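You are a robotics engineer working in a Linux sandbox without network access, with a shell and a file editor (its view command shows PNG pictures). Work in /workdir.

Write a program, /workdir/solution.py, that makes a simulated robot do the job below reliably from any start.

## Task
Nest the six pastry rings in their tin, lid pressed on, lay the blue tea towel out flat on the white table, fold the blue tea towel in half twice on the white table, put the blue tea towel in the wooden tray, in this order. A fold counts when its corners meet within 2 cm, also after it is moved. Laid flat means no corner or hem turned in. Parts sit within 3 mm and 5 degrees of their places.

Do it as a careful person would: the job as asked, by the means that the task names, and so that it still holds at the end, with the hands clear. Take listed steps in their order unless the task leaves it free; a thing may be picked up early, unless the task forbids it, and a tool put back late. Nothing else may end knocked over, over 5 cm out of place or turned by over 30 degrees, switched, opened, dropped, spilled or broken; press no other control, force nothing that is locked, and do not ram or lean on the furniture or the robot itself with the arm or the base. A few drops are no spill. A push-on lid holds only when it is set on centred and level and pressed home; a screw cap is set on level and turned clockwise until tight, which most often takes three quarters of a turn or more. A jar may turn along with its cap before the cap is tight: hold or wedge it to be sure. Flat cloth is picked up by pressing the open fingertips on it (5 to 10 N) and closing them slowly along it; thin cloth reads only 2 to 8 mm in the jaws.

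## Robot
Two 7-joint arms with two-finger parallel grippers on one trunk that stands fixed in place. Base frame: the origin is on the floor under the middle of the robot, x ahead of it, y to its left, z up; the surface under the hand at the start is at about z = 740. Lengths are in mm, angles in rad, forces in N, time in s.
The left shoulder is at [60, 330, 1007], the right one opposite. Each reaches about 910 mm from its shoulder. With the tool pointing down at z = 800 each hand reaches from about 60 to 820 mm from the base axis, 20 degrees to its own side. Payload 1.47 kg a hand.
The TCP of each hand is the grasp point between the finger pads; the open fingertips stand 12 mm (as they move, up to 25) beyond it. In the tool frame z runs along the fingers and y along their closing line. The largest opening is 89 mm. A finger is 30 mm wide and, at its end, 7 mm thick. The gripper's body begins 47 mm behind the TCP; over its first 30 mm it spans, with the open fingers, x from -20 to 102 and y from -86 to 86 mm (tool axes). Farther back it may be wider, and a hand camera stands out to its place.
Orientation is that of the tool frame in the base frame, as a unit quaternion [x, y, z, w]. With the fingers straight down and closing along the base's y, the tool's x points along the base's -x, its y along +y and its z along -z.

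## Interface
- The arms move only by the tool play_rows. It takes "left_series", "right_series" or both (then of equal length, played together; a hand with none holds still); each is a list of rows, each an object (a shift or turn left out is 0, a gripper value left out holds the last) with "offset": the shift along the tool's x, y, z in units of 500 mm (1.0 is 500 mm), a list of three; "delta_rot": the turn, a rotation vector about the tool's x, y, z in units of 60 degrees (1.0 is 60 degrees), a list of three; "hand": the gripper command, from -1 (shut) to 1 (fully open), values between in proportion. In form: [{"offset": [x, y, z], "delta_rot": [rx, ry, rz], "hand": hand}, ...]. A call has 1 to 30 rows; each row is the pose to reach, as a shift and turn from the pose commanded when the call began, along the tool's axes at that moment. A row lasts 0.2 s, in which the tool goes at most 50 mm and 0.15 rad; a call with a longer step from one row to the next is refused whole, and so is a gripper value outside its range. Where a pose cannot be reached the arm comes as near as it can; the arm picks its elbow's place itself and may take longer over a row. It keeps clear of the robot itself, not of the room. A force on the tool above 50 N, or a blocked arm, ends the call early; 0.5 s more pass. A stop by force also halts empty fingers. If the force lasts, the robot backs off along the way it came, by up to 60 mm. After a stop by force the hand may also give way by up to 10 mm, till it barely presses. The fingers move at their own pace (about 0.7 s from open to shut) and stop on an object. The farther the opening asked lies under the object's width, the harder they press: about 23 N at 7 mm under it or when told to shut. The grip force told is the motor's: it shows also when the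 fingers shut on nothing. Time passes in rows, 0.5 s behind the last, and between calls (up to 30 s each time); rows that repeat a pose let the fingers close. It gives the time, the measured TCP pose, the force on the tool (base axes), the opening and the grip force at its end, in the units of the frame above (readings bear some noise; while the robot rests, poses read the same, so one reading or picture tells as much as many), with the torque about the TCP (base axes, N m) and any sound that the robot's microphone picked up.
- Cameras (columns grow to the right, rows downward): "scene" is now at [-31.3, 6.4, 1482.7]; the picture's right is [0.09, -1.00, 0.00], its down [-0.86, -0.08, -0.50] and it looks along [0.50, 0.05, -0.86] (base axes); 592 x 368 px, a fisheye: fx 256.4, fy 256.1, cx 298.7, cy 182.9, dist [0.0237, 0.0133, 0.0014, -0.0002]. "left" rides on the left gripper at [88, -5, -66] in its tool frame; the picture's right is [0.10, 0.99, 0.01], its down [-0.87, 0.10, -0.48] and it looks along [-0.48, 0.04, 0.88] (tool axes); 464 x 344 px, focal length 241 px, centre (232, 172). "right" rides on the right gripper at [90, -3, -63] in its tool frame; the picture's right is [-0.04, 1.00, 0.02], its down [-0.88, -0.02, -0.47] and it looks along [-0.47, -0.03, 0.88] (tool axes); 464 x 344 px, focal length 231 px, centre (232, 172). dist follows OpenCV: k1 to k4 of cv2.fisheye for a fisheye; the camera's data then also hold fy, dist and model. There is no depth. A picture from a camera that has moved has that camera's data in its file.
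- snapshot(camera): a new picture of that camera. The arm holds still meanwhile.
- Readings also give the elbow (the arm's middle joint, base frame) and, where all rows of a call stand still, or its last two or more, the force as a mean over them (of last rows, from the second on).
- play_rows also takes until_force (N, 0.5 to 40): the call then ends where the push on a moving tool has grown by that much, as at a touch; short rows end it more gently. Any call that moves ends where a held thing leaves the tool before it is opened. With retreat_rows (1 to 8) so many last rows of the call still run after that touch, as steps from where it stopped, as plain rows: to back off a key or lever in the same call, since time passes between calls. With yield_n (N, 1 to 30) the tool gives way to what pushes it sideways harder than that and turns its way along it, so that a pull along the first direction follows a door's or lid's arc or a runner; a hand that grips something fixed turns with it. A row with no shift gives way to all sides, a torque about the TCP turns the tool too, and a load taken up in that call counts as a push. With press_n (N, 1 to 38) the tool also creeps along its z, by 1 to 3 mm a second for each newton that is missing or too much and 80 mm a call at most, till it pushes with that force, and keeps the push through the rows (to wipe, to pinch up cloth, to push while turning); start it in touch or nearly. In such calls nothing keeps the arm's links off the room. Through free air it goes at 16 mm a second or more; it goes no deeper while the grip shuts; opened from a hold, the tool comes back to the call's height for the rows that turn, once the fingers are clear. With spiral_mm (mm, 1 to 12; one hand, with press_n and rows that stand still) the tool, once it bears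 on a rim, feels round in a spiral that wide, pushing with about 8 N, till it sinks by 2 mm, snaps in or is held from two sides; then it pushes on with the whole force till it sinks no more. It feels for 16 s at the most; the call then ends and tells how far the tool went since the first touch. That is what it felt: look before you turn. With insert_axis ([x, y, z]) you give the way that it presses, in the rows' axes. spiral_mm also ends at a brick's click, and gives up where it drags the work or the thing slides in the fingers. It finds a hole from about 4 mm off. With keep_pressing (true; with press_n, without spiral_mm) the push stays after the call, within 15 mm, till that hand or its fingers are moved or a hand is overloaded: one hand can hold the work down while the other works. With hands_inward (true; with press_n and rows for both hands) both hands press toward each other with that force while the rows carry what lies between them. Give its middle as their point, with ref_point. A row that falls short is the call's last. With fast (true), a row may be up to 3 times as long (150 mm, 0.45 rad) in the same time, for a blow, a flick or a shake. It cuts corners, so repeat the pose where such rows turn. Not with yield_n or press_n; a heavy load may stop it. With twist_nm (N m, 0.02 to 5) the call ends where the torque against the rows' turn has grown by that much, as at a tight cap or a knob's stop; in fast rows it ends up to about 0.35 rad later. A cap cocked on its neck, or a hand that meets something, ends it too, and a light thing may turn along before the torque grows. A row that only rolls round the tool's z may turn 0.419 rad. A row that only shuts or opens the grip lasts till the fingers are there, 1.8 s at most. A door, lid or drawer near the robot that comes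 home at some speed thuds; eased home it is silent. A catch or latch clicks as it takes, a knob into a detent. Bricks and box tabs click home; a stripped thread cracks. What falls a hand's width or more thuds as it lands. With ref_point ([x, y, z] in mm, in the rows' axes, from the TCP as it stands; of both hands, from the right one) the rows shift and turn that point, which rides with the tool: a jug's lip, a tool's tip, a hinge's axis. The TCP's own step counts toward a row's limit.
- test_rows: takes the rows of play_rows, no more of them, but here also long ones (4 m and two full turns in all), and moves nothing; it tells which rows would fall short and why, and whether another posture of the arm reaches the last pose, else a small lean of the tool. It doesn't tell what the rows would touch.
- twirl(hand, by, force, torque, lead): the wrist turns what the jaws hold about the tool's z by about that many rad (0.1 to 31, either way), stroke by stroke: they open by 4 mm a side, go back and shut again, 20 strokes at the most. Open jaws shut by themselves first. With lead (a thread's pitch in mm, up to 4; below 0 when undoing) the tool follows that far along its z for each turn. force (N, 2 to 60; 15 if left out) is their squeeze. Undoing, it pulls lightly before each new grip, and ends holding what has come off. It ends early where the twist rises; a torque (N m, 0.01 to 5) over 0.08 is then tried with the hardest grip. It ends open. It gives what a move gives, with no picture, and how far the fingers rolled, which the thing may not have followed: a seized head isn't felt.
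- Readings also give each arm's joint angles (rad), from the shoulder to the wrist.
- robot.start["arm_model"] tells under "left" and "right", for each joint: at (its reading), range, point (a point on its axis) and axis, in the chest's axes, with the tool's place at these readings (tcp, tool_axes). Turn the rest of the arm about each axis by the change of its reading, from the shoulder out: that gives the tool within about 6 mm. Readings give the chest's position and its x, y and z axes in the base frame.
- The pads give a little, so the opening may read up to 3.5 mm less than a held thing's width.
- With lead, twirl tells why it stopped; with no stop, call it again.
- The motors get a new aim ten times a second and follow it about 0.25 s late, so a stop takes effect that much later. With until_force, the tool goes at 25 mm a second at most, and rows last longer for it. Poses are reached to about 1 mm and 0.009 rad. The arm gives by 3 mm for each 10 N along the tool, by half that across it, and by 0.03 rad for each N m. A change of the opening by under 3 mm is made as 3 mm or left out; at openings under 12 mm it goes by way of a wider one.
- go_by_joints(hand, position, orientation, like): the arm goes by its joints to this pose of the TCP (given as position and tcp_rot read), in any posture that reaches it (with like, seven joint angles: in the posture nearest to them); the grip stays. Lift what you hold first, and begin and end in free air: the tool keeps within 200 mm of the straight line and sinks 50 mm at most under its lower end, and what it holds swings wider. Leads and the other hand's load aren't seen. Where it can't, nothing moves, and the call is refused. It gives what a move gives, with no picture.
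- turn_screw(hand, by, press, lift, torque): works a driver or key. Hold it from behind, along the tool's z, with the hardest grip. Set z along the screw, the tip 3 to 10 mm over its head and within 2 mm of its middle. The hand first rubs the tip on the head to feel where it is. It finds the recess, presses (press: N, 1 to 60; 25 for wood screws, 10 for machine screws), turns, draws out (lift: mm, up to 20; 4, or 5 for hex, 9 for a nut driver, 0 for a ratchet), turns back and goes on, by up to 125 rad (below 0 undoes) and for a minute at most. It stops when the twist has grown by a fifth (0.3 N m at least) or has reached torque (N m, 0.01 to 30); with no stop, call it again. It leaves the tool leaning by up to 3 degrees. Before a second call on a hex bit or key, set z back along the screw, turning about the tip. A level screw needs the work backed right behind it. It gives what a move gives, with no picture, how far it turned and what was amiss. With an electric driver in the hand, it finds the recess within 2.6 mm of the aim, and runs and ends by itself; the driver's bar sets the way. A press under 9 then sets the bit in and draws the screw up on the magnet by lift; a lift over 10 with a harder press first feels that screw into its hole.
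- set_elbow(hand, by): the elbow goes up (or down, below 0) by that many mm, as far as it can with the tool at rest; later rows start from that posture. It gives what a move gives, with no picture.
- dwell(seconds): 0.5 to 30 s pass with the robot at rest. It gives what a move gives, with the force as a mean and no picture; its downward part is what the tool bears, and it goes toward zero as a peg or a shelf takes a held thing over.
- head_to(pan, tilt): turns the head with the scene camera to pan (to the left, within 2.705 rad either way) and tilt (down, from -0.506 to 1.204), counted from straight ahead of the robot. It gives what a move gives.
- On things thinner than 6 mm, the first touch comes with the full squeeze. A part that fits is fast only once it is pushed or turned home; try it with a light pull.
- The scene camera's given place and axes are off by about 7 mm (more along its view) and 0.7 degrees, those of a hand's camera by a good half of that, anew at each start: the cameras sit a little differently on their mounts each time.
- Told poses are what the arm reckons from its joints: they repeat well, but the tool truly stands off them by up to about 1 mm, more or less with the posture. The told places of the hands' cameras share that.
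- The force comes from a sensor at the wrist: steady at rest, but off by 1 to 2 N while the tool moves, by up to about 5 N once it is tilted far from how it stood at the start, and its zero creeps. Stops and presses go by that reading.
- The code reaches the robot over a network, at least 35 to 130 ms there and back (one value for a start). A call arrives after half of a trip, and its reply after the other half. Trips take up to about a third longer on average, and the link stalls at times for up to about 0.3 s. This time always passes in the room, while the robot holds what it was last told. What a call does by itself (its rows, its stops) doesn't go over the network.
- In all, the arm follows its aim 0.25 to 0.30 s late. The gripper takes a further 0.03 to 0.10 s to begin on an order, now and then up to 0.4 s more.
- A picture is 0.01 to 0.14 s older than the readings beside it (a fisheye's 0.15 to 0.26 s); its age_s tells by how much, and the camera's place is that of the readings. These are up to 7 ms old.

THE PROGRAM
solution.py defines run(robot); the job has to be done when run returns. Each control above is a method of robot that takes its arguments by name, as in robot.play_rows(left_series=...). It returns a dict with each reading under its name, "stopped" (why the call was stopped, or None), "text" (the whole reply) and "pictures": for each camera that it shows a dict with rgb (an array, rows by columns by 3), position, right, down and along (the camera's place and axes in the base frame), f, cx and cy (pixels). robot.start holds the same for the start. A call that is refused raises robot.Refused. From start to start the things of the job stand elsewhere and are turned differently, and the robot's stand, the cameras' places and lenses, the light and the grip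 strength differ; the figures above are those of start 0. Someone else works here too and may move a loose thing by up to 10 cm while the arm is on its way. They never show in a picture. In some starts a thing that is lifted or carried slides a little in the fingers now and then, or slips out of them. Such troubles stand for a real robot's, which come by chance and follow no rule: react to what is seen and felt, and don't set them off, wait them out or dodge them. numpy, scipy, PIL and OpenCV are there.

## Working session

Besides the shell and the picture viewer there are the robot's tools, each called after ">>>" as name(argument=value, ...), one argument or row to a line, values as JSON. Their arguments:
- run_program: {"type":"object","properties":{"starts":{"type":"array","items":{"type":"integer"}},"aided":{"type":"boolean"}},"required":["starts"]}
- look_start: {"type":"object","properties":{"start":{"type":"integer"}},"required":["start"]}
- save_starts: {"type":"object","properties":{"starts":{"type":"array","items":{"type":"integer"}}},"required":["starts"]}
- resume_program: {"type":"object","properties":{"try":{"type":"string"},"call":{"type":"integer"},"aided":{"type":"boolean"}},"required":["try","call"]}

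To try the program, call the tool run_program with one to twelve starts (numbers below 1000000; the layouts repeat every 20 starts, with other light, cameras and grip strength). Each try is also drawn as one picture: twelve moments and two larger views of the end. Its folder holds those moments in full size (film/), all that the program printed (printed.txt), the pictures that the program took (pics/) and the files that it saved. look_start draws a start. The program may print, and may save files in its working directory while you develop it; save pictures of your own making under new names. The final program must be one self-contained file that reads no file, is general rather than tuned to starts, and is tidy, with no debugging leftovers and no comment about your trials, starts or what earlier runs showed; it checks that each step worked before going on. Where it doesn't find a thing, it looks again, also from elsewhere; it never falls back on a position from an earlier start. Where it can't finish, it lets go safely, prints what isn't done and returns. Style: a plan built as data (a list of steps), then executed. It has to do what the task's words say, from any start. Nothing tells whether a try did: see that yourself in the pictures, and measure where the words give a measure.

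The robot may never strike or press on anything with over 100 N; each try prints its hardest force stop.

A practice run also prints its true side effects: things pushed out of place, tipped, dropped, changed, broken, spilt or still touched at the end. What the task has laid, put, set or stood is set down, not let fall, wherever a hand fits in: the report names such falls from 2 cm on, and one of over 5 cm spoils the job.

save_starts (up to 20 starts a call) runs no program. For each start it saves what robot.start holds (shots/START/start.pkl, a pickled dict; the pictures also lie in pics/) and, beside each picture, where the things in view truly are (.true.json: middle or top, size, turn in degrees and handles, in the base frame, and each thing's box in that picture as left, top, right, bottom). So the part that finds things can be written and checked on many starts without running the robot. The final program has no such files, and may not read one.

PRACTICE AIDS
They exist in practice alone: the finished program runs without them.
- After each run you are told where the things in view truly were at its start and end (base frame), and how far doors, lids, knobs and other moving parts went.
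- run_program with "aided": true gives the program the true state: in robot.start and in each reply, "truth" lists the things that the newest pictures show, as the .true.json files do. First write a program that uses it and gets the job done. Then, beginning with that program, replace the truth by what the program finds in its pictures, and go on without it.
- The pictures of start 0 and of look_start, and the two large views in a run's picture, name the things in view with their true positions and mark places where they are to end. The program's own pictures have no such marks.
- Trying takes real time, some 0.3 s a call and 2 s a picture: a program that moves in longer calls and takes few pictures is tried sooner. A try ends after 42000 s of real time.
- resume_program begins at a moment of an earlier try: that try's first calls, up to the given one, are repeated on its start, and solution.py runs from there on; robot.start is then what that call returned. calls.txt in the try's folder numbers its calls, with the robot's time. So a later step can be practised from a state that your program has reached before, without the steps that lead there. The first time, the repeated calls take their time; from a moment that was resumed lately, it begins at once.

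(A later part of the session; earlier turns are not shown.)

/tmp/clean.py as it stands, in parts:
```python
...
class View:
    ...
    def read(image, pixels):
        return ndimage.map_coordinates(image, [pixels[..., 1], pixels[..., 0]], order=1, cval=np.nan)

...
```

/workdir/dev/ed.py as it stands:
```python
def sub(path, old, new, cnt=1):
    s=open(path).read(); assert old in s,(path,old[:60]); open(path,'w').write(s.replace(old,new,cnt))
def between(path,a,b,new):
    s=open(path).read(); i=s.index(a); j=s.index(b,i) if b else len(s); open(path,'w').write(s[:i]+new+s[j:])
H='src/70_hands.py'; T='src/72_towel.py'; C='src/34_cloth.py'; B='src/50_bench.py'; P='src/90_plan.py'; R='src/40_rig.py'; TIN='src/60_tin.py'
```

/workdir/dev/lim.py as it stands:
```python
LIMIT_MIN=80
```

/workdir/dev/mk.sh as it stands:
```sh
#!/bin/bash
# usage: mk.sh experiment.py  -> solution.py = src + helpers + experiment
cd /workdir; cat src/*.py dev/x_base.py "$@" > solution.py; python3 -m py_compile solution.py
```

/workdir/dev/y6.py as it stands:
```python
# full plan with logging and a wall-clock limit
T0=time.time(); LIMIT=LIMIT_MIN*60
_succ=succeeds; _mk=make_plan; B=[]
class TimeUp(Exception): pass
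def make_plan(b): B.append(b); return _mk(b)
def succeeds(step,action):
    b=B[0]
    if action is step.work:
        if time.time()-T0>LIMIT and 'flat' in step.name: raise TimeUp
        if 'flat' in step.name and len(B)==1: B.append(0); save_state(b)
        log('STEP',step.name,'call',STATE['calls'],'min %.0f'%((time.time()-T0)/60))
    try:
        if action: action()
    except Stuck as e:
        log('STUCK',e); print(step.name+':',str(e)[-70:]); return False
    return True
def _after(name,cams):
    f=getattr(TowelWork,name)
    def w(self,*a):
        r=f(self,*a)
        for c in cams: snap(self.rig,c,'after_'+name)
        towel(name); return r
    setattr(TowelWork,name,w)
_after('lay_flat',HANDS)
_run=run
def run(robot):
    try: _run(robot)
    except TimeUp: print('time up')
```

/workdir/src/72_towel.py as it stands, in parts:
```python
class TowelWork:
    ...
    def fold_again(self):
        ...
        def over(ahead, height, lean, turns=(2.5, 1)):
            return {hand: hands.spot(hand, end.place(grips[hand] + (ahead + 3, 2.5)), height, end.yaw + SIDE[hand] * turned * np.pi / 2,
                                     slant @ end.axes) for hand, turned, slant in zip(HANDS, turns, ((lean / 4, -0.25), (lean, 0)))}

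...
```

```bash
cd /workdir && cat dev/x_base.py && cat dev/t77.py dev/t99.py && cat src/60_tin.py
```

```text
# ---- experiment helpers (never in the final program)
import time, pickle
LOG=open('log.txt','w')
def log(*a): print(*a,file=LOG,flush=True)
def r1(a): return np.round(np.asarray(a,float),1).tolist()
TRUTH={}
_call=Rig.call
STATE=dict(n=0,calls=0,tag='')
def call(self,control,**kw):
    t=time.time(); r=_call(self,control,**kw); STATE['calls']+=1
    for th in (r.get('truth') or []): TRUTH[th['name']]=th
    if control=='snapshot':
        STATE['n']+=1
        pickle.dump(dict(pic=r['pictures'][kw['camera']],truth=r.get('truth'),mount=self.mount.get(kw['camera']),white=self.white.get(kw['camera']),now={k:v for k,v in self.now.items() if k not in('pictures','truth')}),open('snap_%03d_%s_%s.pkl'%(STATE['n'],kw['camera'],STATE['tag']),'wb'))
        log('  #%d snap %d %s'%(STATE['calls'],STATE['n'],kw['camera']))
    elif 'left_position' in r:
        hs=[h for h in HANDS if h+'_series' in kw or kw.get('hand')==h]
        log('  #%d'%STATE['calls'],control[:4],len(kw.get(hs[0]+'_series',[])) if hs else '',{k:v for k,v in kw.items() if 'series' not in k and k not in('like','orientation')} or '','t=%.0f real %.1f'%(r['time'],time.time()-t),(r['stopped'] or '')[:105]+(' J%s %s'%(r['left_joint angles'],r['right_joint angles']) if 'its limit' in (r['stopped'] or '') else ''),'REACH '+r['text'][max(0,r['text'].find('out of reach')-40):][:230] if 'out of reach' in r['text'] else '','HEARD '+r['text'].split('heard')[1][:20] if 'heard' in r['text'] else '',*[(h[0],r1(r[h+'_position']),r[h+'_contact_force'],r[h+'_gripper_width']) for h in hs])
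    if 'left_position' in r and any(th['name']=='blue tea towel' for th in r.get('truth') or []):
        print(repr((STATE['calls'],STATE['tag'],TRUTH['blue tea towel']['own_corners'],TRUTH['blue tea towel']['top_z'],[r1(r[h+'_position'])+[r[h+'_gripper_width']] for h in HANDS])),file=CLOG,flush=True)
    return r
CLOG=open('corners.txt','w')
Rig.call=call
def snap(g,cam,tag=''):
    STATE['tag']=tag; v=g.look(cam); STATE['tag']=''; return v
def towel(tag=''):
    t=TRUTH['blue tea towel']; c=np.array(t['own_corners'])
    log('TOWEL',tag,c.astype(int).tolist(),'open',t['lies_open'],'top',t['top_z'],'sides',[int(distance(c[i],c[(i+1)%4])) for i in range(4)],{k:v for k,v in t.items() if k not in('name','centre','corners','own_corners','lies_open','top_z','box')})
    return c
def begin(robot):
    for th in (robot.start.get('truth') or []): TRUTH[th['name']]=th
    return Rig(robot)
_paths=Rig.paths
def paths(self,goals,step,hold=0):
    P=_paths(self,goals,step,hold); n=len(next(iter(P.values())))
    Q={h:P.get(h,[self.aim[h]]*n) for h in HANDS}
    c=min(clearance(a,b) for a,b in zip(Q['left'],Q['right'])); sl=min(arm_slack(h,t) for h in P for t in P[h])
    if c<25 or sl<-6: log('  ! clearance %.0f slack %.0f'%(c,sl))
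    return P
Rig.paths=paths
# A hand as balls in tool axes (x, y, z, radius): fingers, body, camera and wrist.
HAND_BALLS = np.array([(0, 0, 10, 24), (0, 0, -20, 34), (0, 42, -70, 36), (0, -42, -70, 36),
                       (0, 0, -115, 52), (0, 0, -170, 50), (0, 0, -240, 62),
                       (95, 0, -76, 32), (62, 0, -115, 22)], float)


def clearance(tool, other):
    """The gap between two hands."""
    first, second = (hand[:3] + HAND_BALLS[:, :3] @ tool_axes(hand).T for hand in (tool, other))
    apart = np.linalg.norm(first[:, None] - second, axis=-1)
    return float((apart - HAND_BALLS[:, 3] - HAND_BALLS[:, 3:]).min())


import glob,sys
exec(open('/workdir/dev/cl.py').read())
for d in sorted(glob.glob('runs/*_start*')):
    if int(d[5:8])<int(sys.argv[1]) or not os.path.exists(d+'/corners.txt'): continue
    try: R=clog(d)
    except Exception as e: continue
    idx=[i for i,r in enumerate(R) if r[1]=='clasp' and R[i-1][1]=='fold_again']
    if not idx: continue
    i=idx[-1]; flat=[r for r in R[:i] if r[1]=='sheet' and np.sort(cdist(r[2],r[2]).ravel())[4]>290]
    after=next((r for r in R[i:] if r[1]=='sheet'),None); c=R[i][2]
    if not flat or after is None: continue
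    a=after[2]; e=R[-1][2]; rel=lambda a:' '.join(f(a[k]-np.r_[a[1,:2],0]) for k in (0,3,2))
    print(d[5:8],d[14:].ljust(3),'z',flat[-1][2][:,2].round().astype(int),'over',f(c[2]),f(c[3]),'| f2 g%2d'%cdist(a,a).max(),rel(a),'| end g%2d'%cdist(e,e).max(),rel(e))
import re,sys,glob,numpy as np
A=[]
for d in sorted(glob.glob('runs/%s_start*'%sys.argv[1])):
    L=open(d+'/log.txt').read().split('\n'); st=eval([x for x in L if x.startswith('STATE')][0].split(' ',2)[2]); t=st['table'][1]
    R=np.array([[np.cos(t),np.sin(t)],[-np.sin(t),np.cos(t)]])
    C=[eval(x) for x in open(d+'/corners.txt')]
    u=[i for i,c in enumerate(C) if c[1]=='examine']; s=[i for i,c in enumerate(C) if c[1]=='settle']
    if len(s)<2: continue
    c=np.array(C[u[-1]][2])[:,:2]@R.T; k=np.argsort(c[:,0]); near=k[:2][np.argsort(c[k[:2],1])]; far=k[2:][np.argsort(c[k[2:],1])]; o=[far[0],near[0],near[1],far[1]]
    last=max(i for i in range(s[0],s[-1]) if C[i][1]=='sheet')
    row=[]
    for i in (s[0],s[0]+1,last,s[-1],s[-1]+1):
        q=(np.array(C[i][2])[:,:2]@R.T)[o]; row.append(q[1:]-q[0])
    A.append(row); print(d[-3:],' | '.join(' '.join('%3d,%3d'%tuple(np.round(v)) for v in r) for r in row))
A=np.array(A)
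for f in (np.mean,np.std): print('   ',' | '.join(' '.join('%3d,%3d'%tuple(np.round(v)) for v in r) for r in f(A,axis=0)))
# ---------------------------------------------------------------- the rings and the lid

GRIP_DEPTH = 9.0
CARRY = 45.0  # a carried part's lower edge, over the table
AHEAD = 50.0  # the TCP stands this far beyond a part that its camera looks at
TIN_YAW = np.pi / 2
CENTRED = 1.6


class TinWork:
    """Nests the rings and closes the tin. The left hand does it; the right one hands over far parts."""

    def __init__(self, bench):
        self.bench, self.rig = bench, bench.rig
        self.tin = None
        self.known = {}  # by radius: each part where it was first seen or last held
        self.lid_lifted = False
        self.hollow = np.zeros(2)  # the innermost ring's centre, from the tin's

    def grip_yaw(self, hand, part):
        """The yaw at which the fingers, and the camera's view, are freest of the part's neighbours."""
        half = grip_radius(part.radius)
        fingers = [(x, side * (half + y)) for x in (-15, 0, 15) for y in (2, 10, 22) for side in (1, -1)]
        yaws = np.array(yaw_choices(hand, part.centre, self.rig.aim[hand][3], np.pi / 12))
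        room = self.bench.room([Frame(part.centre, yaw).place(fingers + [(-half - 30, 0)]) for yaw in yaws], part)
        room = np.minimum(room, 12)
        return yaws[np.argmax(room.min(axis=1) + room.mean(axis=1) - np.abs(yaws - self.rig.aim[hand][3]))]

    def inspect(self, part):
        """Look at a part from close by: the part as it is now, and the hand that stands over it."""
        bench = self.bench
        for _ in range(3):
            hand = hand_for(part)
            yaw = TIN_YAW if part.radius == TIN_RADIUS else self.grip_yaw(hand, part)
            bench.park(OTHER[hand])
            bench.travel({hand: reaching(hand, part.centre + 0.7 * AHEAD * heading(yaw), bench.z + 90, yaw)}, opening=OPEN)
            expected = part
            seen = spot_parts(self.rig.look(hand), Grid.around(expected.centre, 150, 0.7), bench.z)
            part = min(seen, key=lambda other: distance(other.centre, expected.centre), default=None)
            bench.parts = distinct(seen + [old for old in bench.parts if distance(old.centre, expected.centre) > 55])
            if part is None or distance(part.centre, expected.centre) > 40:
                break
            if distance(part.centre, expected.centre) < 8 and part.radius == expected.radius and part in bench.parts:
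                return part, hand
        return None, None

    def locate(self, radius):
        """The part with this radius, and the hand over it; the table is searched again if it has gone."""
        bench = self.bench
        for part in sorted(bench.parts, key=lambda part: -part.score):
            self.known.setdefault(part.radius, part)
        for depths in (None, *SWEEPS):
            if depths:
                bench.park(*HANDS)
                views = bench.sweep(depths)
                bench.note(views)
                if all(part.radius != radius or part.score < 0.8 for part in bench.parts):
                    if radius in RING_RADII and radius in self.known:
                        self.stand_up(self.known[radius], views["left"] + views["right"])
                    elif radius == TIN_RADIUS and self.lid_lifted:
                        self.uncover(self.known[LID_RADIUS])
            tried = []
            for _ in range(4):
                likely = [part for part in bench.parts if abs(part.radius - radius) < 5
                          and (part.radius == LID_RADIUS) == (radius == LID_RADIUS)
                          and all(distance(part.centre, place) > 15 for place in tried)]
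                if likely:
                    best = max(likely, key=lambda part: part.score - 0.15 * abs(part.radius - radius))
                    tried.append(best.centre)
                    part, hand = self.inspect(best)
                    if part and part.radius == radius:
                        return part, hand
        raise Stuck("a part was not found")

    def holding(self, hand, radius):
        return -4.5 < self.rig.opening(hand) - 2 * grip_radius(radius) < 2.5

    def grip_pose(self, radius, xy, lift, yaw):
        """The pose that holds a part with its lower edge this far over the table."""
        tips = LID_HEIGHT + 4 if radius == LID_RADIUS else RING_HEIGHT - GRIP_DEPTH
        return tips_at(xy, self.bench.z + lift + tips, yaw, opening=2 * grip_radius(radius))

    def pick(self, hand, part, grip, gap=13.0):
        rig, width = self.rig, 2 * grip_radius(part.radius)
        self.known[part.radius] = part
        self.lid_lifted |= part.radius == LID_RADIUS
        rig.go(hand, shifted(grip, z=60), shifted(grip, z=GRIP_DEPTH + 16), step=25, opening=width + gap)
        if not rig.go(hand, grip, step=5, until_force=6):
            raise Stuck("the fingers met something beside a part")
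        rig.grip([hand], width - 8)
        if not self.holding(hand, part.radius):
            rig.grip([hand], width + 13)
        rig.go(hand, shifted(grip, z=CARRY), step=20)
        if not self.holding(hand, part.radius):
            raise Stuck("a part was not in the grip")

    def carry(self, hand, part, xy, yaw):
        """Carry a part low over the table, round the cloths and away from the edge."""
        bench, start, goal = self.bench, self.rig.aim[hand], self.grip_pose(part.radius, xy, CARRY, yaw)
        bends = Grid.around((start + goal) / 2, 180, 30).xy.reshape(-1, 2)
        ways = np.concatenate([np.linspace(start[:2], bends, 15), np.linspace(bends, goal[:2], 15)])
        gaps = bench.grid.sample(ndimage.distance_transform_edt(~bench.cloth) * bench.grid.cell, ways)
        crowded = np.maximum(part.radius + 25 - np.minimum(gaps, bench.table.local(ways)[..., 0]), 0).sum(axis=0)
        bend = (start + goal) / 2
        bend[:2] = bends[np.argmin(crowded + np.linalg.norm(np.diff(ways, axis=0), axis=-1).sum(axis=0))]
        arrived = self.rig.go(hand, bend, goal, step=30, hold=1)
        part.centre = self.rig.position(hand)[:2]
        if not (arrived and self.holding(hand, part.radius)):
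            raise Stuck("a part did not arrive in the grip")

    def set_down(self, hand, part):
        self.carry(hand, part, self.bench.bare_spot(part.centre), SIDE[hand] * np.pi / 2)
        self.land(hand, part)

    def land(self, hand, part):
        self.rig.shift([hand], z=-CARRY - 1, step=4, until_force=3)
        self.rig.grip([hand], 2 * grip_radius(part.radius) + 13)
        self.rig.shift([hand], z=60)

    def stand_up(self, ring, views):
        """If a ring lies on its side near where it was lost, take it with leaning fingers and swing it upright."""
        bench = self.bench
        for half, cell in ((160, 2.5), (8, 1.0)):
            places = Grid.around(ring.centre, half, cell).xy.reshape(-1, 2)
            free = (bench.room(places) > ring.radius - 5) & (bench.table.local(places)[:, 0] > 5)
            ring, axis = find_toppled(views, places[free], bench.z, ring.radius)
        if ring.score < 0.22:
            return
        hand, width = hand_for(ring), 2 * ring.radius
        yaw = min(yaw_choices(hand, ring.centre, axis),
                  key=lambda yaw: abs(distance(ring.centre - 100 * heading(yaw), SHOULDER[hand]) - 430))
        grip = tips_at(ring.centre - 2 * heading(yaw), bench.z + max(ring.radius - 8, 8), yaw, 0.38 * heading(yaw), width)
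        bench.park(OTHER[hand])
        bench.travel({hand: shifted(grip, z=70)}, opening=OPEN)
        self.pick(hand, ring, grip, 24)
        ring.centre, yaw = bench.bare_spot(ring.centre), SIDE[hand] * np.pi / 2
        bench.travel({hand: tips_at(ring.centre, bench.z + CARRY + 13, yaw, -heading(yaw), width)}, step=25)
        self.land(hand, ring)
        bench.parts.append(ring)

    def uncover(self, lid):
        """If the lid lies loose on the tin near where it was lost, put it back on the table."""
        bench = self.bench
        bench.park("right")
        for _ in range(3):
            bench.travel({"left": reaching("left", lid.centre + 15 * heading(TIN_YAW), bench.z + 125, TIN_YAW)}, opening=OPEN)
            lid = find_lid(self.rig.look("left"), Grid.around(lid.centre, 150, 0.7), bench.z + LID_SEAT + 3)
        if lid.score > 0.6:
            bench.parts = [lid, Part(lid.centre, TIN_RADIUS, lid.score)]
            self.pick("left", lid, self.grip_pose(LID_RADIUS, lid.centre, TIN_HEIGHT, TIN_YAW), 24)
            self.set_down("left", lid)

    def fetch(self, radius):
        """Bring a part over the tin in the left hand."""
        self.tin = self.tin or self.locate(TIN_RADIUS)[0]
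        part, hand = self.locate(radius)
        self.pick(hand, part, self.grip_pose(radius, part.centre, 0, self.rig.aim[hand][3]))
        if hand == "right":
            self.set_down(hand, part)
            return self.fetch(radius)
        self.carry(hand, part, self.tin.centre + AHEAD * heading(TIN_YAW), TIN_YAW)
        centre, score = trace_tin(self.rig.look(hand), self.tin.centre, self.bench.z, 4.0)
        if score < 0.37:
            self.set_down(hand, part)
            raise Stuck("the tin was no longer in its place")
        self.tin.centre = centre
        return part

    def lower_into_tin(self, part, entry, seat, lift, slack):
        """Let a part in at one place and down to another; False if it left the grip. If it jams, it is put back."""
        rig = self.rig
        over, inside, down = (self.grip_pose(part.radius, xy, height, TIN_YAW) for xy, height in
                              ((entry, TIN_HEIGHT + 5), (entry, max(lift, RING_HEIGHT - 2)), (seat, lift)))
        rig.go("left", shifted(over, z=3), step=25)
        rig.follow("left", 0.0)
        rig.go("left", over, inside, down, step=3, until_force=4)
        if not self.holding("left", part.radius):
            return False
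        if rig.position("left")[2] > down[2] + slack:
            rig.go("left", shifted(over, z=3), step=20)
            self.set_down("left", part)
            raise Stuck("a part did not go into its place")
        self.bench.parts.remove(part)
        return True

    def fish_out(self, radius):
        """If a ring sticks up over the tin's rim, cocked or on top of the others, put it back on the table."""
        rig, widths = self.rig, np.linspace(OPEN, 2 * radius - 8, 14)
        for yaw in (TIN_YAW, 2 * TIN_YAW):
            jaws = [tips_at(self.tin.centre, self.bench.z + TIN_HEIGHT + 2, yaw, opening=width) for width in widths]
            self.bench.travel({"left": shifted(jaws[0], z=45)}, opening=OPEN)
            if rig.go("left", jaws[0], step=4, until_force=4):
                rig.go("left", *jaws, opening=widths)
            rig.shift(["left"], z=55, step=10)
            if self.holding("left", radius):
                self.bench.parts.append(Part(self.tin.centre, radius, 1.0))
                return self.set_down("left", self.bench.parts[-1])

    def look_at_tin(self):
        place = self.tin.centre + AHEAD * heading(TIN_YAW)
        self.rig.go("left", shifted(self.rig.aim["left"], z=20), pose(place, self.bench.z + 95, TIN_YAW), step=30, hold=1)
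        return self.rig.look("left")

    def measure_nested(self, radius):
        """Whether this ring is the innermost one on the tin's floor; notes where it stands."""
        view = self.look_at_tin()
        self.tin.centre, _ = trace_tin(view, self.tin.centre, self.bench.z, 5.0)
        traces = {size: trace_nested(view, self.tin.centre, size, self.bench.z + TIN_FLOOR)
                  for size in RING_RADII if 0 <= size - radius < 5}
        centre, score = traces[radius]
        nested = score >= max(0.17, *(other for _, other in traces.values()))
        if nested:
            self.hollow = centre - self.tin.centre
        return nested

    def centre_ring(self, radius, overshoot):
        """Dip a corner of the shut fingers into the innermost ring and push it to the middle."""
        tilt, depth, ahead = 0.75, 3.0, heading(TIN_YAW)
        section = Frame(np.zeros(2), TIN_YAW).place(rectangle((2 * depth, 2 * FINGER_THICKNESS)))
        push = -unit(self.hollow)
        reach = overshoot + min(np.sqrt((corner @ push) ** 2 + (radius - WALL) ** 2 - corner @ corner) - corner @ push
                                for corner in section)

        def corner_at(offset, z):
            middle = self.tin.centre + offset + FINGER_WIDTH / 2 * np.cos(tilt) * -ahead
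            top = self.bench.z + TIN_FLOOR + RING_HEIGHT
            return tips_at(middle, top + z + FINGER_WIDTH / 2 * np.sin(tilt), TIN_YAW, -tilt * ahead)

        self.rig.go("left", corner_at(self.hollow, 25), corner_at(self.hollow, 8), opening=0)
        self.rig.follow("left", 0.0)
        self.rig.go("left", corner_at(self.hollow, -depth), corner_at(reach * push, -depth), step=2, until_force=4)
        self.rig.go("left", corner_at((reach - 1) * push, 25), step=15)

    def nest(self, radius):
        if self.tin is None:
            self.tin, _ = self.locate(TIN_RADIUS)
            nested = self.measure_nested(radius)
        else:
            nested = False
        if not nested:
            ring = self.fetch(radius)
            entry = self.tin.centre + self.hollow
            seat = entry - self.hollow * min(1.0, 1.0 / (np.linalg.norm(self.hollow) + 1e-9))
            fits = np.hypot(radius + 6 + FINGER_THICKNESS, FINGER_WIDTH / 2) < TIN_RADIUS - WALL
            tips = 1.0 + (TIN_FLOOR + RING_HEIGHT if fits else TIN_HEIGHT)
            self.lower_into_tin(ring, entry, seat, tips + GRIP_DEPTH - RING_HEIGHT, 8.0)
            self.rig.grip(["left"], 2 * radius + 5)
        for overshoot in (0.6, 1.1, 1.6, 1.0):
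            if not self.measure_nested(radius):
                self.fish_out(radius)
                raise Stuck("the ring does not stand in the tin")
            if np.linalg.norm(self.hollow) < CENTRED:
                return
            self.centre_ring(radius, overshoot)
        raise Stuck("the ring stays off centre")

    def close(self):
        if self.tin is None:
            self.nest(RING_RADII[-1])
        rig, lid = self.rig, self.fetch(LID_RADIUS)
        if not self.lower_into_tin(lid, self.tin.centre, self.tin.centre, LID_SEAT, 4.0):
            raise Stuck("the lid left the grip over the tin")
        for force in (14, 22, 30, 38, 38):
            rig.shift(["left"], hold=7, press_n=force)
            if "snap" in rig.now["text"]:
                break
        else:
            rig.shift(["left"], z=20, step=10)
            self.bench.parts.append(lid)
            self.set_down("left", lid)
            raise Stuck("the lid did not snap on")
        self.clear_lane()
        rig.grip(["left"], 45)
        rig.shift(["left"], z=60)

    def clear_lane(self):
        """Slide the closed tin a little aside if it leaves the towel too narrow a lane."""
        bench = self.bench
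        bench.tin = self.tin
        lacking = min(TOWEL_WIDTH + 50 - np.subtract(*bench.lane_sides()), 36)
        if lacking > 5:
            self.tin.centre = self.tin.centre + lacking * bench.table.axes[1]
            self.rig.go("left", self.grip_pose(LID_RADIUS, self.tin.centre, LID_SEAT, TIN_YAW), step=3)

    def let_go(self):
        """Set down what a hand still holds, and forget where the tin stood."""
        self.tin = None
        for hand in HANDS:
            if self.rig.now[f"{hand}_grasp_force"] > 5 and self.rig.opening(hand) > 10:
                self.rig.shift([hand], z=40)
                self.set_down(hand, Part(self.rig.position(hand)[:2], self.rig.opening(hand) / 2, 0.0))


def hand_for(part):
    near = distance(part.centre, SHOULDER["left"]) < EASY_REACH or part.centre[1] > 0
    return "left" if near or part.radius == TIN_RADIUS else "right"


def grip_radius(radius):
    return KNOB_RADIUS if radius == LID_RADIUS else radius
```

```bash
cd /workdir && python - <<'E'
exec(open('dev/ed.py').read())
sub('src/72_towel.py','(ahead + 3, 2.5)','(ahead, 7)')
E
grep -n "ahead, 7" src/72_towel.py; bash dev/mk.sh dev/y_base.py dev/lim.py dev/y6.py
```

```text
411:            return {hand: hands.spot(hand, end.place(grips[hand] + (ahead, 7)), height, end.yaw + SIDE[hand] * turned * np.pi / 2,
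```

>>> run_program(
  starts=[224,235,233,229,316,317,318,319,320,321,322,323],
  aided=true,
)

```text
start 224: the program ran to its end; ended at 791 s after 450 calls; force stops 0; side effects: none; picture: runs/140_start224/film.png
truly, at the start (base frame, mm): smallest pastry ring middle [433.0, 131.0, 747.0], turned 57.0 degrees; very small pastry ring middle [453.0, 231.0, 747.0], turned -110.0 degrees; small pastry ring middle [384.0, -211.0, 747.0], turned -138.0 degrees; medium pastry ring middle [517.0, 230.0, 747.0], turned -77.0 degrees; large pastry ring middle [420.0, 67.0, 747.0], turned 156.0 degrees; largest pastry ring middle [406.0, 329.0, 747.0], turned -69.0 degrees; tin lid middle [409.0, -110.0, 746.0], turned -90.0 degrees; blue tea towel middle [626.0, -13.0, 757.0], its own corners [[722.0, 89.0, 749.0], [734.0, 17.0, 733.0], [530.0, -90.0, 733.0], [664.0, -1.0, 776.0]], 18% lying open; white table top [688.0, 357.0, 732.0], turned -90.0 degrees; linen tray top [621.0, -318.0, 738.0], turned -83.0 degrees; ring tin middle [588.0, 267.0, 751.0], turned -73.0 degrees; green t-shirt middle [579.0, 538.0, 761.0], its own corners (two of the hem, then the upper outer ends) [[630.0, 480.0, 734.0], [542.0, 517.0, 734.0], [643.0, 597.0, 734.0], [626.0, 554.0, 769.0]], the middle of its top edge [616.0, 563.0, 762.0], 22% lying open; wooden tray middle [621.0, -318.0, 747.0], turned -83.0 degrees
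truly, at the end (base frame, mm): tin lid middle [589.0, 267.0, 777.0], turned -89.0 degrees; blue tea towel middle [621.0, -319.0, 742.0], its own corners [[503.0, -264.0, 747.0], [508.0, -261.0, 739.0], [509.0, -260.0, 740.0], [505.0, -259.0, 746.0]], 26% lying open; white table top [688.0, 357.0, 732.0], turned -90.0 degrees; linen tray top [622.0, -321.0, 738.0], turned -83.0 degrees
nest the small ring: a part did not go into its place
Done.

start 235: the program ran to its end; ended at 2017 s after 1098 calls; force stops 0; side effects: none; picture: runs/140_start235/film.png
truly, at the start (base frame, mm): smallest pastry ring middle [318.0, -199.0, 763.0], turned -40.0 degrees; very small pastry ring middle [436.0, 339.0, 763.0], turned 92.0 degrees; small pastry ring middle [350.0, 280.0, 763.0], turned -139.0 degrees; medium pastry ring middle [350.0, -51.0, 763.0], turned -81.0 degrees; large pastry ring middle [351.0, 147.0, 763.0], turned -122.0 degrees; largest pastry ring middle [386.0, -219.0, 763.0], turned -85.0 degrees; tin lid middle [523.0, 127.0, 762.0], turned 103.0 degrees; blue tea towel middle [544.0, -58.0, 771.0], its own corners [[619.0, 41.0, 749.0], [642.0, -49.0, 750.0], [440.0, -174.0, 749.0], [608.0, -9.0, 804.0]], 19% lying open; white table top [558.0, 334.0, 748.0], turned -85.0 degrees; linen tray top [563.0, -342.0, 754.0], turned -70.0 degrees; ring tin middle [466.0, 236.0, 767.0], turned -56.0 degrees; green t-shirt middle [433.0, 504.0, 776.0], its own corners (two of the hem, then the upper outer ends) [[490.0, 451.0, 750.0], [398.0, 480.0, 749.0], [491.0, 569.0, 749.0], [478.0, 525.0, 784.0]], the middle of its top edge [467.0, 532.0, 777.0], 22% lying open; wooden tray middle [563.0, -342.0, 763.0], turned -70.0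 degrees
truly, at the end (base frame, mm): tin lid middle [468.0, 235.0, 792.0], turned 104.0 degrees; blue tea towel middle [418.0, -22.0, 752.0], its own corners [[364.0, -139.0, 757.0], [367.0, -138.0, 749.0], [364.0, -136.0, 749.0], [362.0, -138.0, 755.0]], 26% lying open; white table top [558.0, 334.0, 748.0], turned -85.0 degrees; linen tray top [563.0, -342.0, 754.0], turned -70.0 degrees; ring tin middle [468.0, 235.0, 767.0], turned -56.0 degrees; wooden tray middle [563.0, -342.0, 763.0], turned -70.0 degrees
fold the towel in half again: the towel does not lie squarely folded
fold the towel in half again: the towel does not lie squarely folded
fold the towel in half: the towel does not lie squarely folded
lay the towel out flat: the towel does not lie flat
lay the towel out flat: the towel does not lie flat
lay the towel out flat: the towel does not lie flat
fold the towel in half again: the towel does not lie squarely folded
fold the towel in half again: the towel does not lie squarely folded
fold the towel in half: the towel does not lie squarely folded
lay the towel out flat: the towel does not lie flat
lay the towel out flat: the corners of the towel's end do not lie open
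lay the towel out flat: the towel does not lie flat
lay the towel out flat: the towel does not lie flat
lay the towel out flat: the towel does not lie flat
fold the towel in half again: the towel does not lie squarely folded
fold the towel in half again: the towel does not lie squarely folded
fold the towel in half: the towel does not lie squarely folded
lay the towel out flat: the towel does not lie flat
time up

start 233: the program ran to its end; ended at 777 s after 458 calls; force stops 0; side effects: none; picture: runs/140_start233/film.png
truly, at the start (base frame, mm): smallest pastry ring middle [314.0, -232.0, 756.0], turned 34.0 degrees; very small pastry ring middle [536.0, 55.0, 756.0], turned -136.0 degrees; small pastry ring middle [412.0, 131.0, 756.0], turned -135.0 degrees; medium pastry ring middle [346.0, 217.0, 756.0], turned 81.0 degrees; large pastry ring middle [343.0, 24.0, 756.0], turned 12.0 degrees; largest pastry ring middle [420.0, 296.0, 756.0], turned -80.0 degrees; tin lid middle [353.0, -70.0, 755.0], turned 35.0 degrees; blue tea towel middle [574.0, -89.0, 769.0], its own corners [[648.0, -17.0, 742.0], [668.0, -96.0, 742.0], [456.0, -151.0, 742.0], [653.0, -42.0, 798.0]], 17% lying open; white table top [659.0, 296.0, 741.0], turned -94.0 degrees; linen tray top [459.0, -383.0, 747.0], turned -81.0 degrees; ring tin middle [565.0, 197.0, 760.0], turned -141.0 degrees; wooden tray middle [459.0, -383.0, 756.0], turned -81.0 degrees; green t-shirt middle [564.0, 484.0, 769.0], its own corners (two of the hem, then the upper outer ends) [[611.0, 422.0, 743.0], [526.0, 466.0, 742.0], [631.0, 538.0, 742.0], [612.0, 497.0, 778.0]], the middle of its top edge [602.0, 506.0, 770.0], 22% lying open
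truly, at the end (base frame, mm): tin lid middle [567.0, 197.0, 785.0], turned 29.0 degrees; blue tea towel middle [457.0, -373.0, 751.0], its own corners [[336.0, -320.0, 756.0], [341.0, -321.0, 748.0], [343.0, -319.0, 749.0], [339.0, -316.0, 754.0]], 26% lying open; white table top [659.0, 296.0, 741.0], turned -94.0 degrees; linen tray top [461.0, -373.0, 747.0], turned -81.0 degrees; wooden tray middle [461.0, -373.0, 756.0], turned -81.0 degrees; green t-shirt middle [564.0, 484.0, 769.0], its own corners (two of the hem, then the upper outer ends) [[611.0, 422.0, 743.0], [526.0, 466.0, 742.0], [631.0, 538.0, 742.0], [612.0, 497.0, 778.0]], the middle of its top edge [602.0, 506.0, 770.0], 22% lying open
nest the largest ring: a part did not arrive in the grip
press the lid on: a part did not arrive in the grip
Done.

start 229: the program ran to its end; ended at 823 s after 460 calls; force stops 0; side effects: none; picture: runs/140_start229/film.png
truly, at the start (base frame, mm): smallest pastry ring middle [337.0, 9.0, 751.0], turned -108.0 degrees; very small pastry ring middle [308.0, -231.0, 751.0], turned -6.0 degrees; small pastry ring middle [524.0, 19.0, 751.0], turned -84.0 degrees; medium pastry ring middle [271.0, -142.0, 751.0], turned -9.0 degrees; large pastry ring middle [277.0, -283.0, 751.0], turned -93.0 degrees; largest pastry ring middle [338.0, 66.0, 751.0], turned -173.0 degrees; tin lid middle [361.0, 195.0, 750.0], turned 58.0 degrees; blue tea towel middle [527.0, -137.0, 764.0], its own corners [[640.0, -86.0, 738.0], [617.0, -177.0, 737.0], [383.0, -193.0, 737.0], [574.0, -164.0, 752.0]], 16% lying open; white table top [617.0, 237.0, 736.0], turned -95.0 degrees; linen tray top [482.0, -432.0, 742.0], turned -97.0 degrees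; ring tin middle [498.0, 151.0, 755.0], turned -58.0 degrees; wooden tray middle [482.0, -432.0, 751.0], turned -97.0 degrees; green t-shirt middle [523.0, 426.0, 765.0], its own corners (two of the hem, then the upper outer ends) [[570.0, 364.0, 738.0], [485.0, 408.0, 738.0], [591.0, 480.0, 737.0], [571.0, 439.0, 773.0]], the middle of its top edge [562.0, 448.0, 765.0], 22% lying open
truly, at the end (base frame, mm): tin lid middle [501.0, 152.0, 780.0], turned 59.0 degrees; blue tea towel middle [480.0, -432.0, 746.0], its own corners [[379.0, -349.0, 747.0], [379.0, -350.0, 746.0], [378.0, -350.0, 743.0], [380.0, -359.0, 749.0]], 26% lying open; white table top [617.0, 237.0, 736.0], turned -95.0 degrees; linen tray top [485.0, -434.0, 742.0], turned -97.0 degrees; wooden tray middle [485.0, -434.0, 751.0], turned -97.0 degrees; green t-shirt middle [523.0, 426.0, 765.0], its own corners (two of the hem, then the upper outer ends) [[570.0, 364.0, 738.0], [485.0, 408.0, 738.0], [591.0, 480.0, 737.0], [571.0, 439.0, 773.0]], the middle of its top edge [562.0, 448.0, 765.0], 22% lying open
Done.

start 316: the program ran to its end; ended at 784 s after 436 calls; force stops 0; side effects: none; picture: runs/140_start316/film.png
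truly, at the start (base frame, mm): smallest pastry ring middle [455.0, 109.0, 760.0], turned -87.0 degrees; very small pastry ring middle [464.0, -8.0, 760.0], turned -138.0 degrees; small pastry ring middle [333.0, -242.0, 760.0], turned -170.0 degrees; medium pastry ring middle [396.0, -155.0, 760.0], turned -101.0 degrees; large pastry ring middle [338.0, -90.0, 760.0], turned -56.0 degrees; largest pastry ring middle [348.0, -342.0, 760.0], turned 113.0 degrees; tin lid middle [333.0, 230.0, 759.0], turned 126.0 degrees; blue tea towel middle [582.0, -134.0, 771.0], its own corners [[672.0, -34.0, 747.0], [681.0, -128.0, 746.0], [477.0, -227.0, 746.0], [640.0, -70.0, 807.0]], 18% lying open; white table top [607.0, 246.0, 745.0], turned -86.0 degrees; linen tray top [562.0, -446.0, 751.0], turned -83.0 degrees; ring tin middle [511.0, 152.0, 764.0], turned -35.0 degrees; wooden tray middle [562.0, -446.0, 760.0], turned -83.0 degrees; green t-shirt middle [486.0, 418.0, 773.0], its own corners (two of the hem, then the upper outer ends) [[541.0, 364.0, 747.0], [451.0, 395.0, 746.0], [545.0, 481.0, 746.0], [532.0, 438.0, 782.0]], the middle of its top edge [521.0, 445.0, 774.0], 22% lying open
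truly, at the end (base frame, mm): tin lid middle [514.0, 153.0, 789.0], turned 126.0 degrees; blue tea towel middle [556.0, -440.0, 754.0], its own corners [[440.0, -385.0, 757.0], [439.0, -386.0, 752.0], [441.0, -381.0, 753.0], [442.0, -382.0, 755.0]], 26% lying open; white table top [607.0, 246.0, 745.0], turned -86.0 degrees; linen tray top [562.0, -442.0, 751.0], turned -83.0 degrees; green t-shirt middle [486.0, 418.0, 773.0], its own corners (two of the hem, then the upper outer ends) [[541.0, 364.0, 747.0], [451.0, 395.0, 746.0], [545.0, 481.0, 746.0], [532.0, 438.0, 782.0]], the middle of its top edge [521.0, 445.0, 774.0], 22% lying open
Done.

start 317: the program ran to its end; ended at 699 s after 396 calls; force stops 0; side effects: none; picture: runs/140_start317/film.png
truly, at the start (base frame, mm): smallest pastry ring middle [407.0, 177.0, 756.0], turned -86.0 degrees; very small pastry ring middle [351.0, 150.0, 756.0], turned 104.0 degrees; small pastry ring middle [354.0, 93.0, 756.0], turned -60.0 degrees; medium pastry ring middle [317.0, -96.0, 756.0], turned -15.0 degrees; large pastry ring middle [334.0, 4.0, 756.0], turned -107.0 degrees; largest pastry ring middle [327.0, -192.0, 756.0], turned -86.0 degrees; tin lid middle [403.0, 262.0, 755.0], turned 82.0 degrees; blue tea towel middle [578.0, -27.0, 763.0], its own corners [[684.0, 87.0, 764.0], [681.0, 0.0, 742.0], [485.0, -156.0, 742.0], [623.0, 24.0, 792.0]], 20% lying open; white table top [620.0, 351.0, 741.0], turned -90.0 degrees; linen tray top [520.0, -358.0, 747.0], turned -88.0 degrees; ring tin middle [511.0, 253.0, 760.0], turned -63.0 degrees; wooden tray middle [520.0, -358.0, 756.0], turned -88.0 degrees; green t-shirt middle [511.0, 532.0, 769.0], its own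 corners (two of the hem, then the upper outer ends) [[563.0, 473.0, 742.0], [475.0, 511.0, 742.0], [575.0, 590.0, 742.0], [558.0, 548.0, 777.0]], the middle of its top edge [548.0, 556.0, 770.0], 22% lying open
truly, at the end (base frame, mm): tin lid middle [513.0, 253.0, 785.0], turned 82.0 degrees; blue tea towel middle [522.0, -351.0, 751.0], its own corners [[409.0, -287.0, 757.0], [410.0, -289.0, 749.0], [416.0, -280.0, 748.0], [410.0, -285.0, 756.0]], 26% lying open; white table top [620.0, 351.0, 741.0], turned -90.0 degrees; linen tray top [524.0, -352.0, 747.0], turned -88.0 degrees; green t-shirt middle [511.0, 532.0, 769.0], its own corners (two of the hem, then the upper outer ends) [[563.0, 473.0, 742.0], [475.0, 511.0, 742.0], [575.0, 590.0, 742.0], [558.0, 548.0, 777.0]], the middle of its top edge [548.0, 556.0, 770.0], 22% lying open
Done.

start 318: the program ran to its end; ended at 781 s after 440 calls; force stops 0; side effects: none; picture: runs/140_start318/film.png
truly, at the start (base frame, mm): smallest pastry ring middle [310.0, -44.0, 764.0], turned -99.0 degrees; very small pastry ring middle [329.0, 131.0, 764.0], turned 17.0 degrees; small pastry ring middle [437.0, 147.0, 764.0], turned 47.0 degrees; medium pastry ring middle [330.0, -189.0, 764.0], turned 147.0 degrees; large pastry ring middle [439.0, 352.0, 764.0], turned 87.0 degrees; largest pastry ring middle [398.0, -156.0, 764.0], turned -87.0 degrees; tin lid middle [359.0, 225.0, 763.0], turned -43.0 degrees; blue tea towel middle [511.0, 3.0, 773.0], its own corners [[584.0, 110.0, 750.0], [604.0, 17.0, 750.0], [400.0, -78.0, 750.0], [583.0, 41.0, 782.0]], 18% lying open; white table top [577.0, 394.0, 749.0], turned -85.0 degrees; linen tray top [497.0, -326.0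, 755.0], turned -84.0 degrees; ring tin middle [480.0, 278.0, 768.0], turned -102.0 degrees; green t-shirt middle [452.0, 563.0, 777.0], its own corners (two of the hem, then the upper outer ends) [[508.0, 510.0, 751.0], [417.0, 539.0, 750.0], [510.0, 628.0, 750.0], [497.0, 584.0, 785.0]], the middle of its top edge [486.0, 591.0, 778.0], 22% lying open; wooden tray middle [497.0, -326.0, 764.0], turned -84.0 degrees
truly, at the end (base frame, mm): tin lid middle [483.0, 279.0, 793.0], turned -46.0 degrees; blue tea towel middle [495.0, -319.0, 759.0], its own corners [[377.0, -259.0, 761.0], [382.0, -264.0, 756.0], [386.0, -254.0, 756.0], [380.0, -255.0, 758.0]], 25% lying open; white table top [577.0, 394.0, 749.0], turned -85.0 degrees; linen tray top [498.0, -319.0, 755.0], turned -84.0 degrees; green t-shirt middle [452.0, 563.0, 777.0], its own corners (two of the hem, then the upper outer ends) [[508.0, 510.0, 751.0], [417.0, 539.0, 750.0], [510.0, 628.0, 750.0], [497.0, 584.0, 785.0]], the middle of its top edge [486.0, 591.0, 778.0], 22% lying open; wooden tray middle [498.0, -319.0, 764.0], turned -84.0 degrees; ring tin middle [483.0, 279.0, 768.0], turned -102.0 degrees
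press the lid on: a part did not arrive in the grip
Done.

start 319: the program ran to its end; ended at 802 s after 463 calls; force stops 0; side effects: none; picture: runs/140_start319/film.png
truly, at the start (base frame, mm): smallest pastry ring middle [445.0, 167.0, 745.0], turned -77.0 degrees; very small pastry ring middle [397.0, 118.0, 745.0], turned -77.0 degrees; small pastry ring middle [331.0, 95.0, 745.0], turned 8.0 degrees; medium pastry ring middle [474.0, 14.0, 745.0], turned -108.0 degrees; large pastry ring middle [579.0, -223.0, 745.0], turned 108.0 degrees; largest pastry ring middle [376.0, -129.0, 745.0], turned 160.0 degrees; tin lid middle [444.0, 252.0, 744.0], turned -68.0 degrees; blue tea towel middle [544.0, -111.0, 754.0], its own corners [[624.0, -8.0, 731.0], [639.0, -102.0, 731.0], [429.0, -186.0, 731.0], [619.0, -77.0, 763.0]], 18% lying open; white table top [632.0, 275.0, 730.0], turned -88.0 degrees; linen tray top [485.0, -420.0, 736.0], turned -92.0 degrees; ring tin middle [526.0, 174.0, 749.0], turned -73.0 degrees; green t-shirt middle [516.0, 452.0, 758.0], its own corners (two of the hem, then the upper outer ends) [[570.0, 396.0, 732.0], [480.0, 430.0, 731.0], [578.0, 513.0, 731.0], [563.0, 470.0, 767.0]], the middle of its top edge [552.0, 478.0, 759.0], 22% lying open
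truly, at the end (base frame, mm): tin lid middle [529.0, 175.0, 774.0], turned -68.0 degrees; blue tea towel middle [492.0, -409.0, 740.0], its own corners [[391.0, -338.0, 749.0], [384.0, -337.0, 737.0], [386.0, -334.0, 738.0], [391.0, -331.0, 742.0]], 26% lying open; white table top [632.0, 275.0, 730.0], turned -88.0 degrees; linen tray top [491.0, -414.0, 736.0], turned -91.0 degrees; green t-shirt middle [516.0, 452.0, 758.0], its own corners (two of the hem, then the upper outer ends) [[570.0, 396.0, 732.0], [480.0, 430.0, 731.0], [578.0, 513.0, 731.0], [563.0, 470.0, 767.0]], the middle of its top edge [552.0, 478.0, 759.0], 22% lying open; wooden tray middle [491.0, -414.0, 745.0], turned -91.0 degrees
Done.

start 320: the program ran to its end; ended at 897 s after 487 calls; force stops 0; side effects: none; picture: runs/140_start320/film.png
truly, at the start (base frame, mm): smallest pastry ring middle [458.0, 148.0, 754.0], turned -138.0 degrees; very small pastry ring middle [397.0, -103.0, 754.0], turned -126.0 degrees; small pastry ring middle [386.0, 46.0, 754.0], turned -3.0 degrees; medium pastry ring middle [412.0, 328.0, 754.0], turned 118.0 degrees; large pastry ring middle [631.0, 111.0, 754.0], turned 9.0 degrees; largest pastry ring middle [502.0, -196.0, 754.0], turned -89.0 degrees; tin lid middle [428.0, 243.0, 753.0], turned -159.0 degrees; blue tea towel middle [645.0, -49.0, 763.0], its own corners [[736.0, 48.0, 740.0], [753.0, -44.0, 740.0], [528.0, -127.0, 740.0], [679.0, -43.0, 780.0]], 19% lying open; white table top [662.0, 359.0, 739.0], turned -84.0 degrees; linen tray top [658.0, -350.0, 745.0], turned -75.0 degrees; ring tin middle [581.0, 253.0, 758.0], turned -68.0 degrees; wooden tray middle [658.0, -350.0, 754.0], turned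 -75.0 degrees; green t-shirt middle [535.0, 528.0, 768.0], its own corners (two of the hem, then the upper outer ends) [[592.0, 475.0, 741.0], [501.0, 503.0, 740.0], [592.0, 593.0, 740.0], [580.0, 549.0, 776.0]], the middle of its top edge [569.0, 556.0, 768.0], 22% lying open
truly, at the end (base frame, mm): tin lid middle [581.0, 253.0, 783.0], turned -157.0 degrees; blue tea towel middle [660.0, -338.0, 752.0], its own corners [[540.0, -313.0, 746.0], [530.0, -303.0, 747.0], [533.0, -306.0, 746.0], [541.0, -309.0, 747.0]], 25% lying open; white table top [662.0, 359.0, 739.0], turned -84.0 degrees; linen tray top [662.0, -340.0, 745.0], turned -75.0 degrees; green t-shirt middle [535.0, 528.0, 768.0], its own corners (two of the hem, then the upper outer ends) [[592.0, 475.0, 741.0], [501.0, 503.0, 740.0], [592.0, 593.0, 740.0], [580.0, 549.0, 776.0]], the middle of its top edge [569.0, 556.0, 768.0], 22% lying open
Done.

start 321: the program ran to its end; ended at 749 s after 422 calls; force stops 0; side effects: none; picture: runs/140_start321/film.png
truly, at the start (base frame, mm): smallest pastry ring middle [216.0, -105.0, 757.0], turned 157.0 degrees; very small pastry ring middle [342.0, 108.0, 757.0], turned 133.0 degrees; small pastry ring middle [484.0, 111.0, 757.0], turned -119.0 degrees; medium pastry ring middle [306.0, -34.0, 757.0], turned 166.0 degrees; large pastry ring middle [354.0, 206.0, 757.0], turned -99.0 degrees; largest pastry ring middle [328.0, -202.0, 757.0], turned -94.0 degrees; tin lid middle [383.0, 297.0, 756.0], turned -33.0 degrees; blue tea towel middle [469.0, -25.0, 767.0], its own corners [[562.0, 70.0, 744.0], [576.0, -19.0, 743.0], [366.0, -115.0, 743.0], [527.0, 20.0, 785.0]], 18% lying open; white table top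 [580.0, 320.0, 742.0], turned -94.0 degrees; linen tray top [425.0, -375.0, 748.0], turned -96.0 degrees; ring tin middle [486.0, 218.0, 761.0], turned -150.0 degrees; green t-shirt middle [484.0, 508.0, 771.0], its own corners (two of the hem, then the upper outer ends) [[531.0, 447.0, 744.0], [446.0, 490.0, 743.0], [551.0, 562.0, 743.0], [532.0, 521.0, 779.0]], the middle of its top edge [522.0, 530.0, 771.0], 22% lying open; wooden tray middle [425.0, -375.0, 757.0], turned -96.0 degrees
truly, at the end (base frame, mm): tin lid middle [488.0, 219.0, 786.0], turned -32.0 degrees; blue tea towel middle [435.0, -367.0, 752.0], its own corners [[331.0, -287.0, 756.0], [331.0, -293.0, 753.0], [329.0, -289.0, 749.0], [332.0, -298.0, 756.0]], 25% lying open; white table top [580.0, 320.0, 742.0], turned -94.0 degrees; linen tray top [428.0, -369.0, 748.0], turned -96.0 degrees; green t-shirt middle [484.0, 508.0, 771.0], its own corners (two of the hem, then the upper outer ends) [[531.0, 447.0, 744.0], [446.0, 490.0, 743.0], [551.0, 562.0, 743.0], [532.0, 521.0, 779.0]], the middle of its top edge [522.0, 530.0, 771.0], 22% lying open; wooden tray middle [428.0, -369.0, 757.0], turned -96.0 degrees
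Done.

start 322: the program ran to its end; ended at 831 s after 451 calls; force stops 0; side effects: none; picture: runs/140_start322/film.png
truly, at the start (base frame, mm): smallest pastry ring middle [448.0, 145.0, 752.0], turned 32.0 degrees; very small pastry ring middle [362.0, 80.0, 752.0], turned -54.0 degrees; small pastry ring middle [351.0, 17.0, 752.0], turned -42.0 degrees; medium pastry ring middle [334.0, -154.0, 752.0], turned 77.0 degrees; large pastry ring middle [360.0, -87.0, 752.0], turned 108.0 degrees; largest pastry ring middle [408.0, -224.0, 752.0], turned -96.0 degrees; tin lid middle [411.0, 302.0, 751.0], turned 25.0 degrees; blue tea towel middle [603.0, -53.0, 764.0], its own corners [[682.0, 31.0, 742.0], [683.0, -53.0, 752.0], [509.0, -133.0, 738.0], [683.0, -56.0, 750.0]], 16% lying open; white table top [669.0, 292.0, 737.0], turned -94.0 degrees; linen tray top [473.0, -400.0, 743.0], turned -89.0 degrees; ring tin middle [570.0, 202.0, 756.0], turned -154.0 degrees; wooden tray middle [473.0, -400.0, 752.0], turned -89.0 degrees; green t-shirt middle [574.0, 480.0, 766.0], its own corners (two of the hem, then the upper outer ends) [[621.0, 418.0, 739.0], [536.0, 462.0, 738.0], [642.0, 534.0, 738.0], [622.0, 493.0, 774.0]], the middle of its top edge [612.0, 502.0, 766.0], 22% lying open
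truly, at the end (base frame, mm): tin lid middle [572.0, 203.0, 781.0], turned 25.0 degrees; blue tea towel middle [477.0, -390.0, 747.0], its own corners [[367.0, -326.0, 752.0], [369.0, -320.0, 744.0], [371.0, -321.0, 746.0], [369.0, -318.0, 747.0]], 26% lying open; white table top [669.0, 292.0, 737.0], turned -94.0 degrees; linen tray top [475.0, -392.0, 743.0], turned -89.0 degrees; wooden tray middle [475.0, -392.0, 752.0], turned -89.0 degrees
Done.

start 323: the program ran to its end; ended at 1171 s after 635 calls; force stops 0; side effects: none; picture: runs/140_start323/film.png
truly, at the start (base frame, mm): smallest pastry ring middle [644.0, 36.0, 751.0], turned -161.0 degrees; very small pastry ring middle [348.0, 234.0, 751.0], turned -179.0 degrees; small pastry ring middle [403.0, 197.0, 751.0], turned -147.0 degrees; medium pastry ring middle [417.0, -45.0, 751.0], turned 40.0 degrees; large pastry ring middle [375.0, -262.0, 751.0], turned 9.0 degrees; largest pastry ring middle [452.0, -274.0, 751.0], turned -81.0 degrees; tin lid middle [428.0, 104.0, 750.0], turned -98.0 degrees; blue tea towel middle [574.0, -76.0, 759.0], its own corners [[654.0, 28.0, 737.0], [672.0, -65.0, 749.0], [457.0, -170.0, 737.0], [617.0, -34.0, 782.0]], 20% lying open; white table top [621.0, 264.0, 736.0], turned -85.0 degrees; linen tray top [575.0, -458.0, 742.0], turned -86.0 degrees; ring tin middle [527.0, 166.0, 755.0], turned -84.0 degrees; green t-shirt middle [497.0, 435.0, 764.0], its own corners (two of the hem, then the upper outer ends) [[553.0, 381.0, 738.0], [462.0, 411.0, 737.0], [555.0, 499.0, 737.0], [542.0, 455.0, 773.0]], the middle of its top edge [531.0, 463.0, 765.0], 22% lying open; wooden tray middle [575.0, -458.0, 751.0], turned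 -86.0 degrees
truly, at the end (base frame, mm): tin lid middle [528.0, 166.0, 780.0], turned -98.0 degrees; blue tea towel middle [581.0, -451.0, 747.0], its own corners [[466.0, -391.0, 755.0], [466.0, -397.0, 744.0], [474.0, -383.0, 743.0], [466.0, -395.0, 752.0]], 25% lying open; white table top [621.0, 264.0, 736.0], turned -85.0 degrees; linen tray top [581.0, -450.0, 742.0], turned -85.0 degrees; green t-shirt middle [497.0, 435.0, 764.0], its own corners (two of the hem, then the upper outer ends) [[553.0, 381.0, 738.0], [462.0, 411.0, 737.0], [555.0, 499.0, 737.0], [542.0, 455.0, 773.0]], the middle of its top edge [531.0, 463.0, 765.0], 22% lying open
nest the large ring: a part did not go into its place
lay the towel out flat: the corners of the towel's end do not lie open
lay the towel out flat: the towel does not lie flat
lay the towel out flat: the towel does not lie flat
lay the towel out flat: the towel does not lie flat
Done.
```

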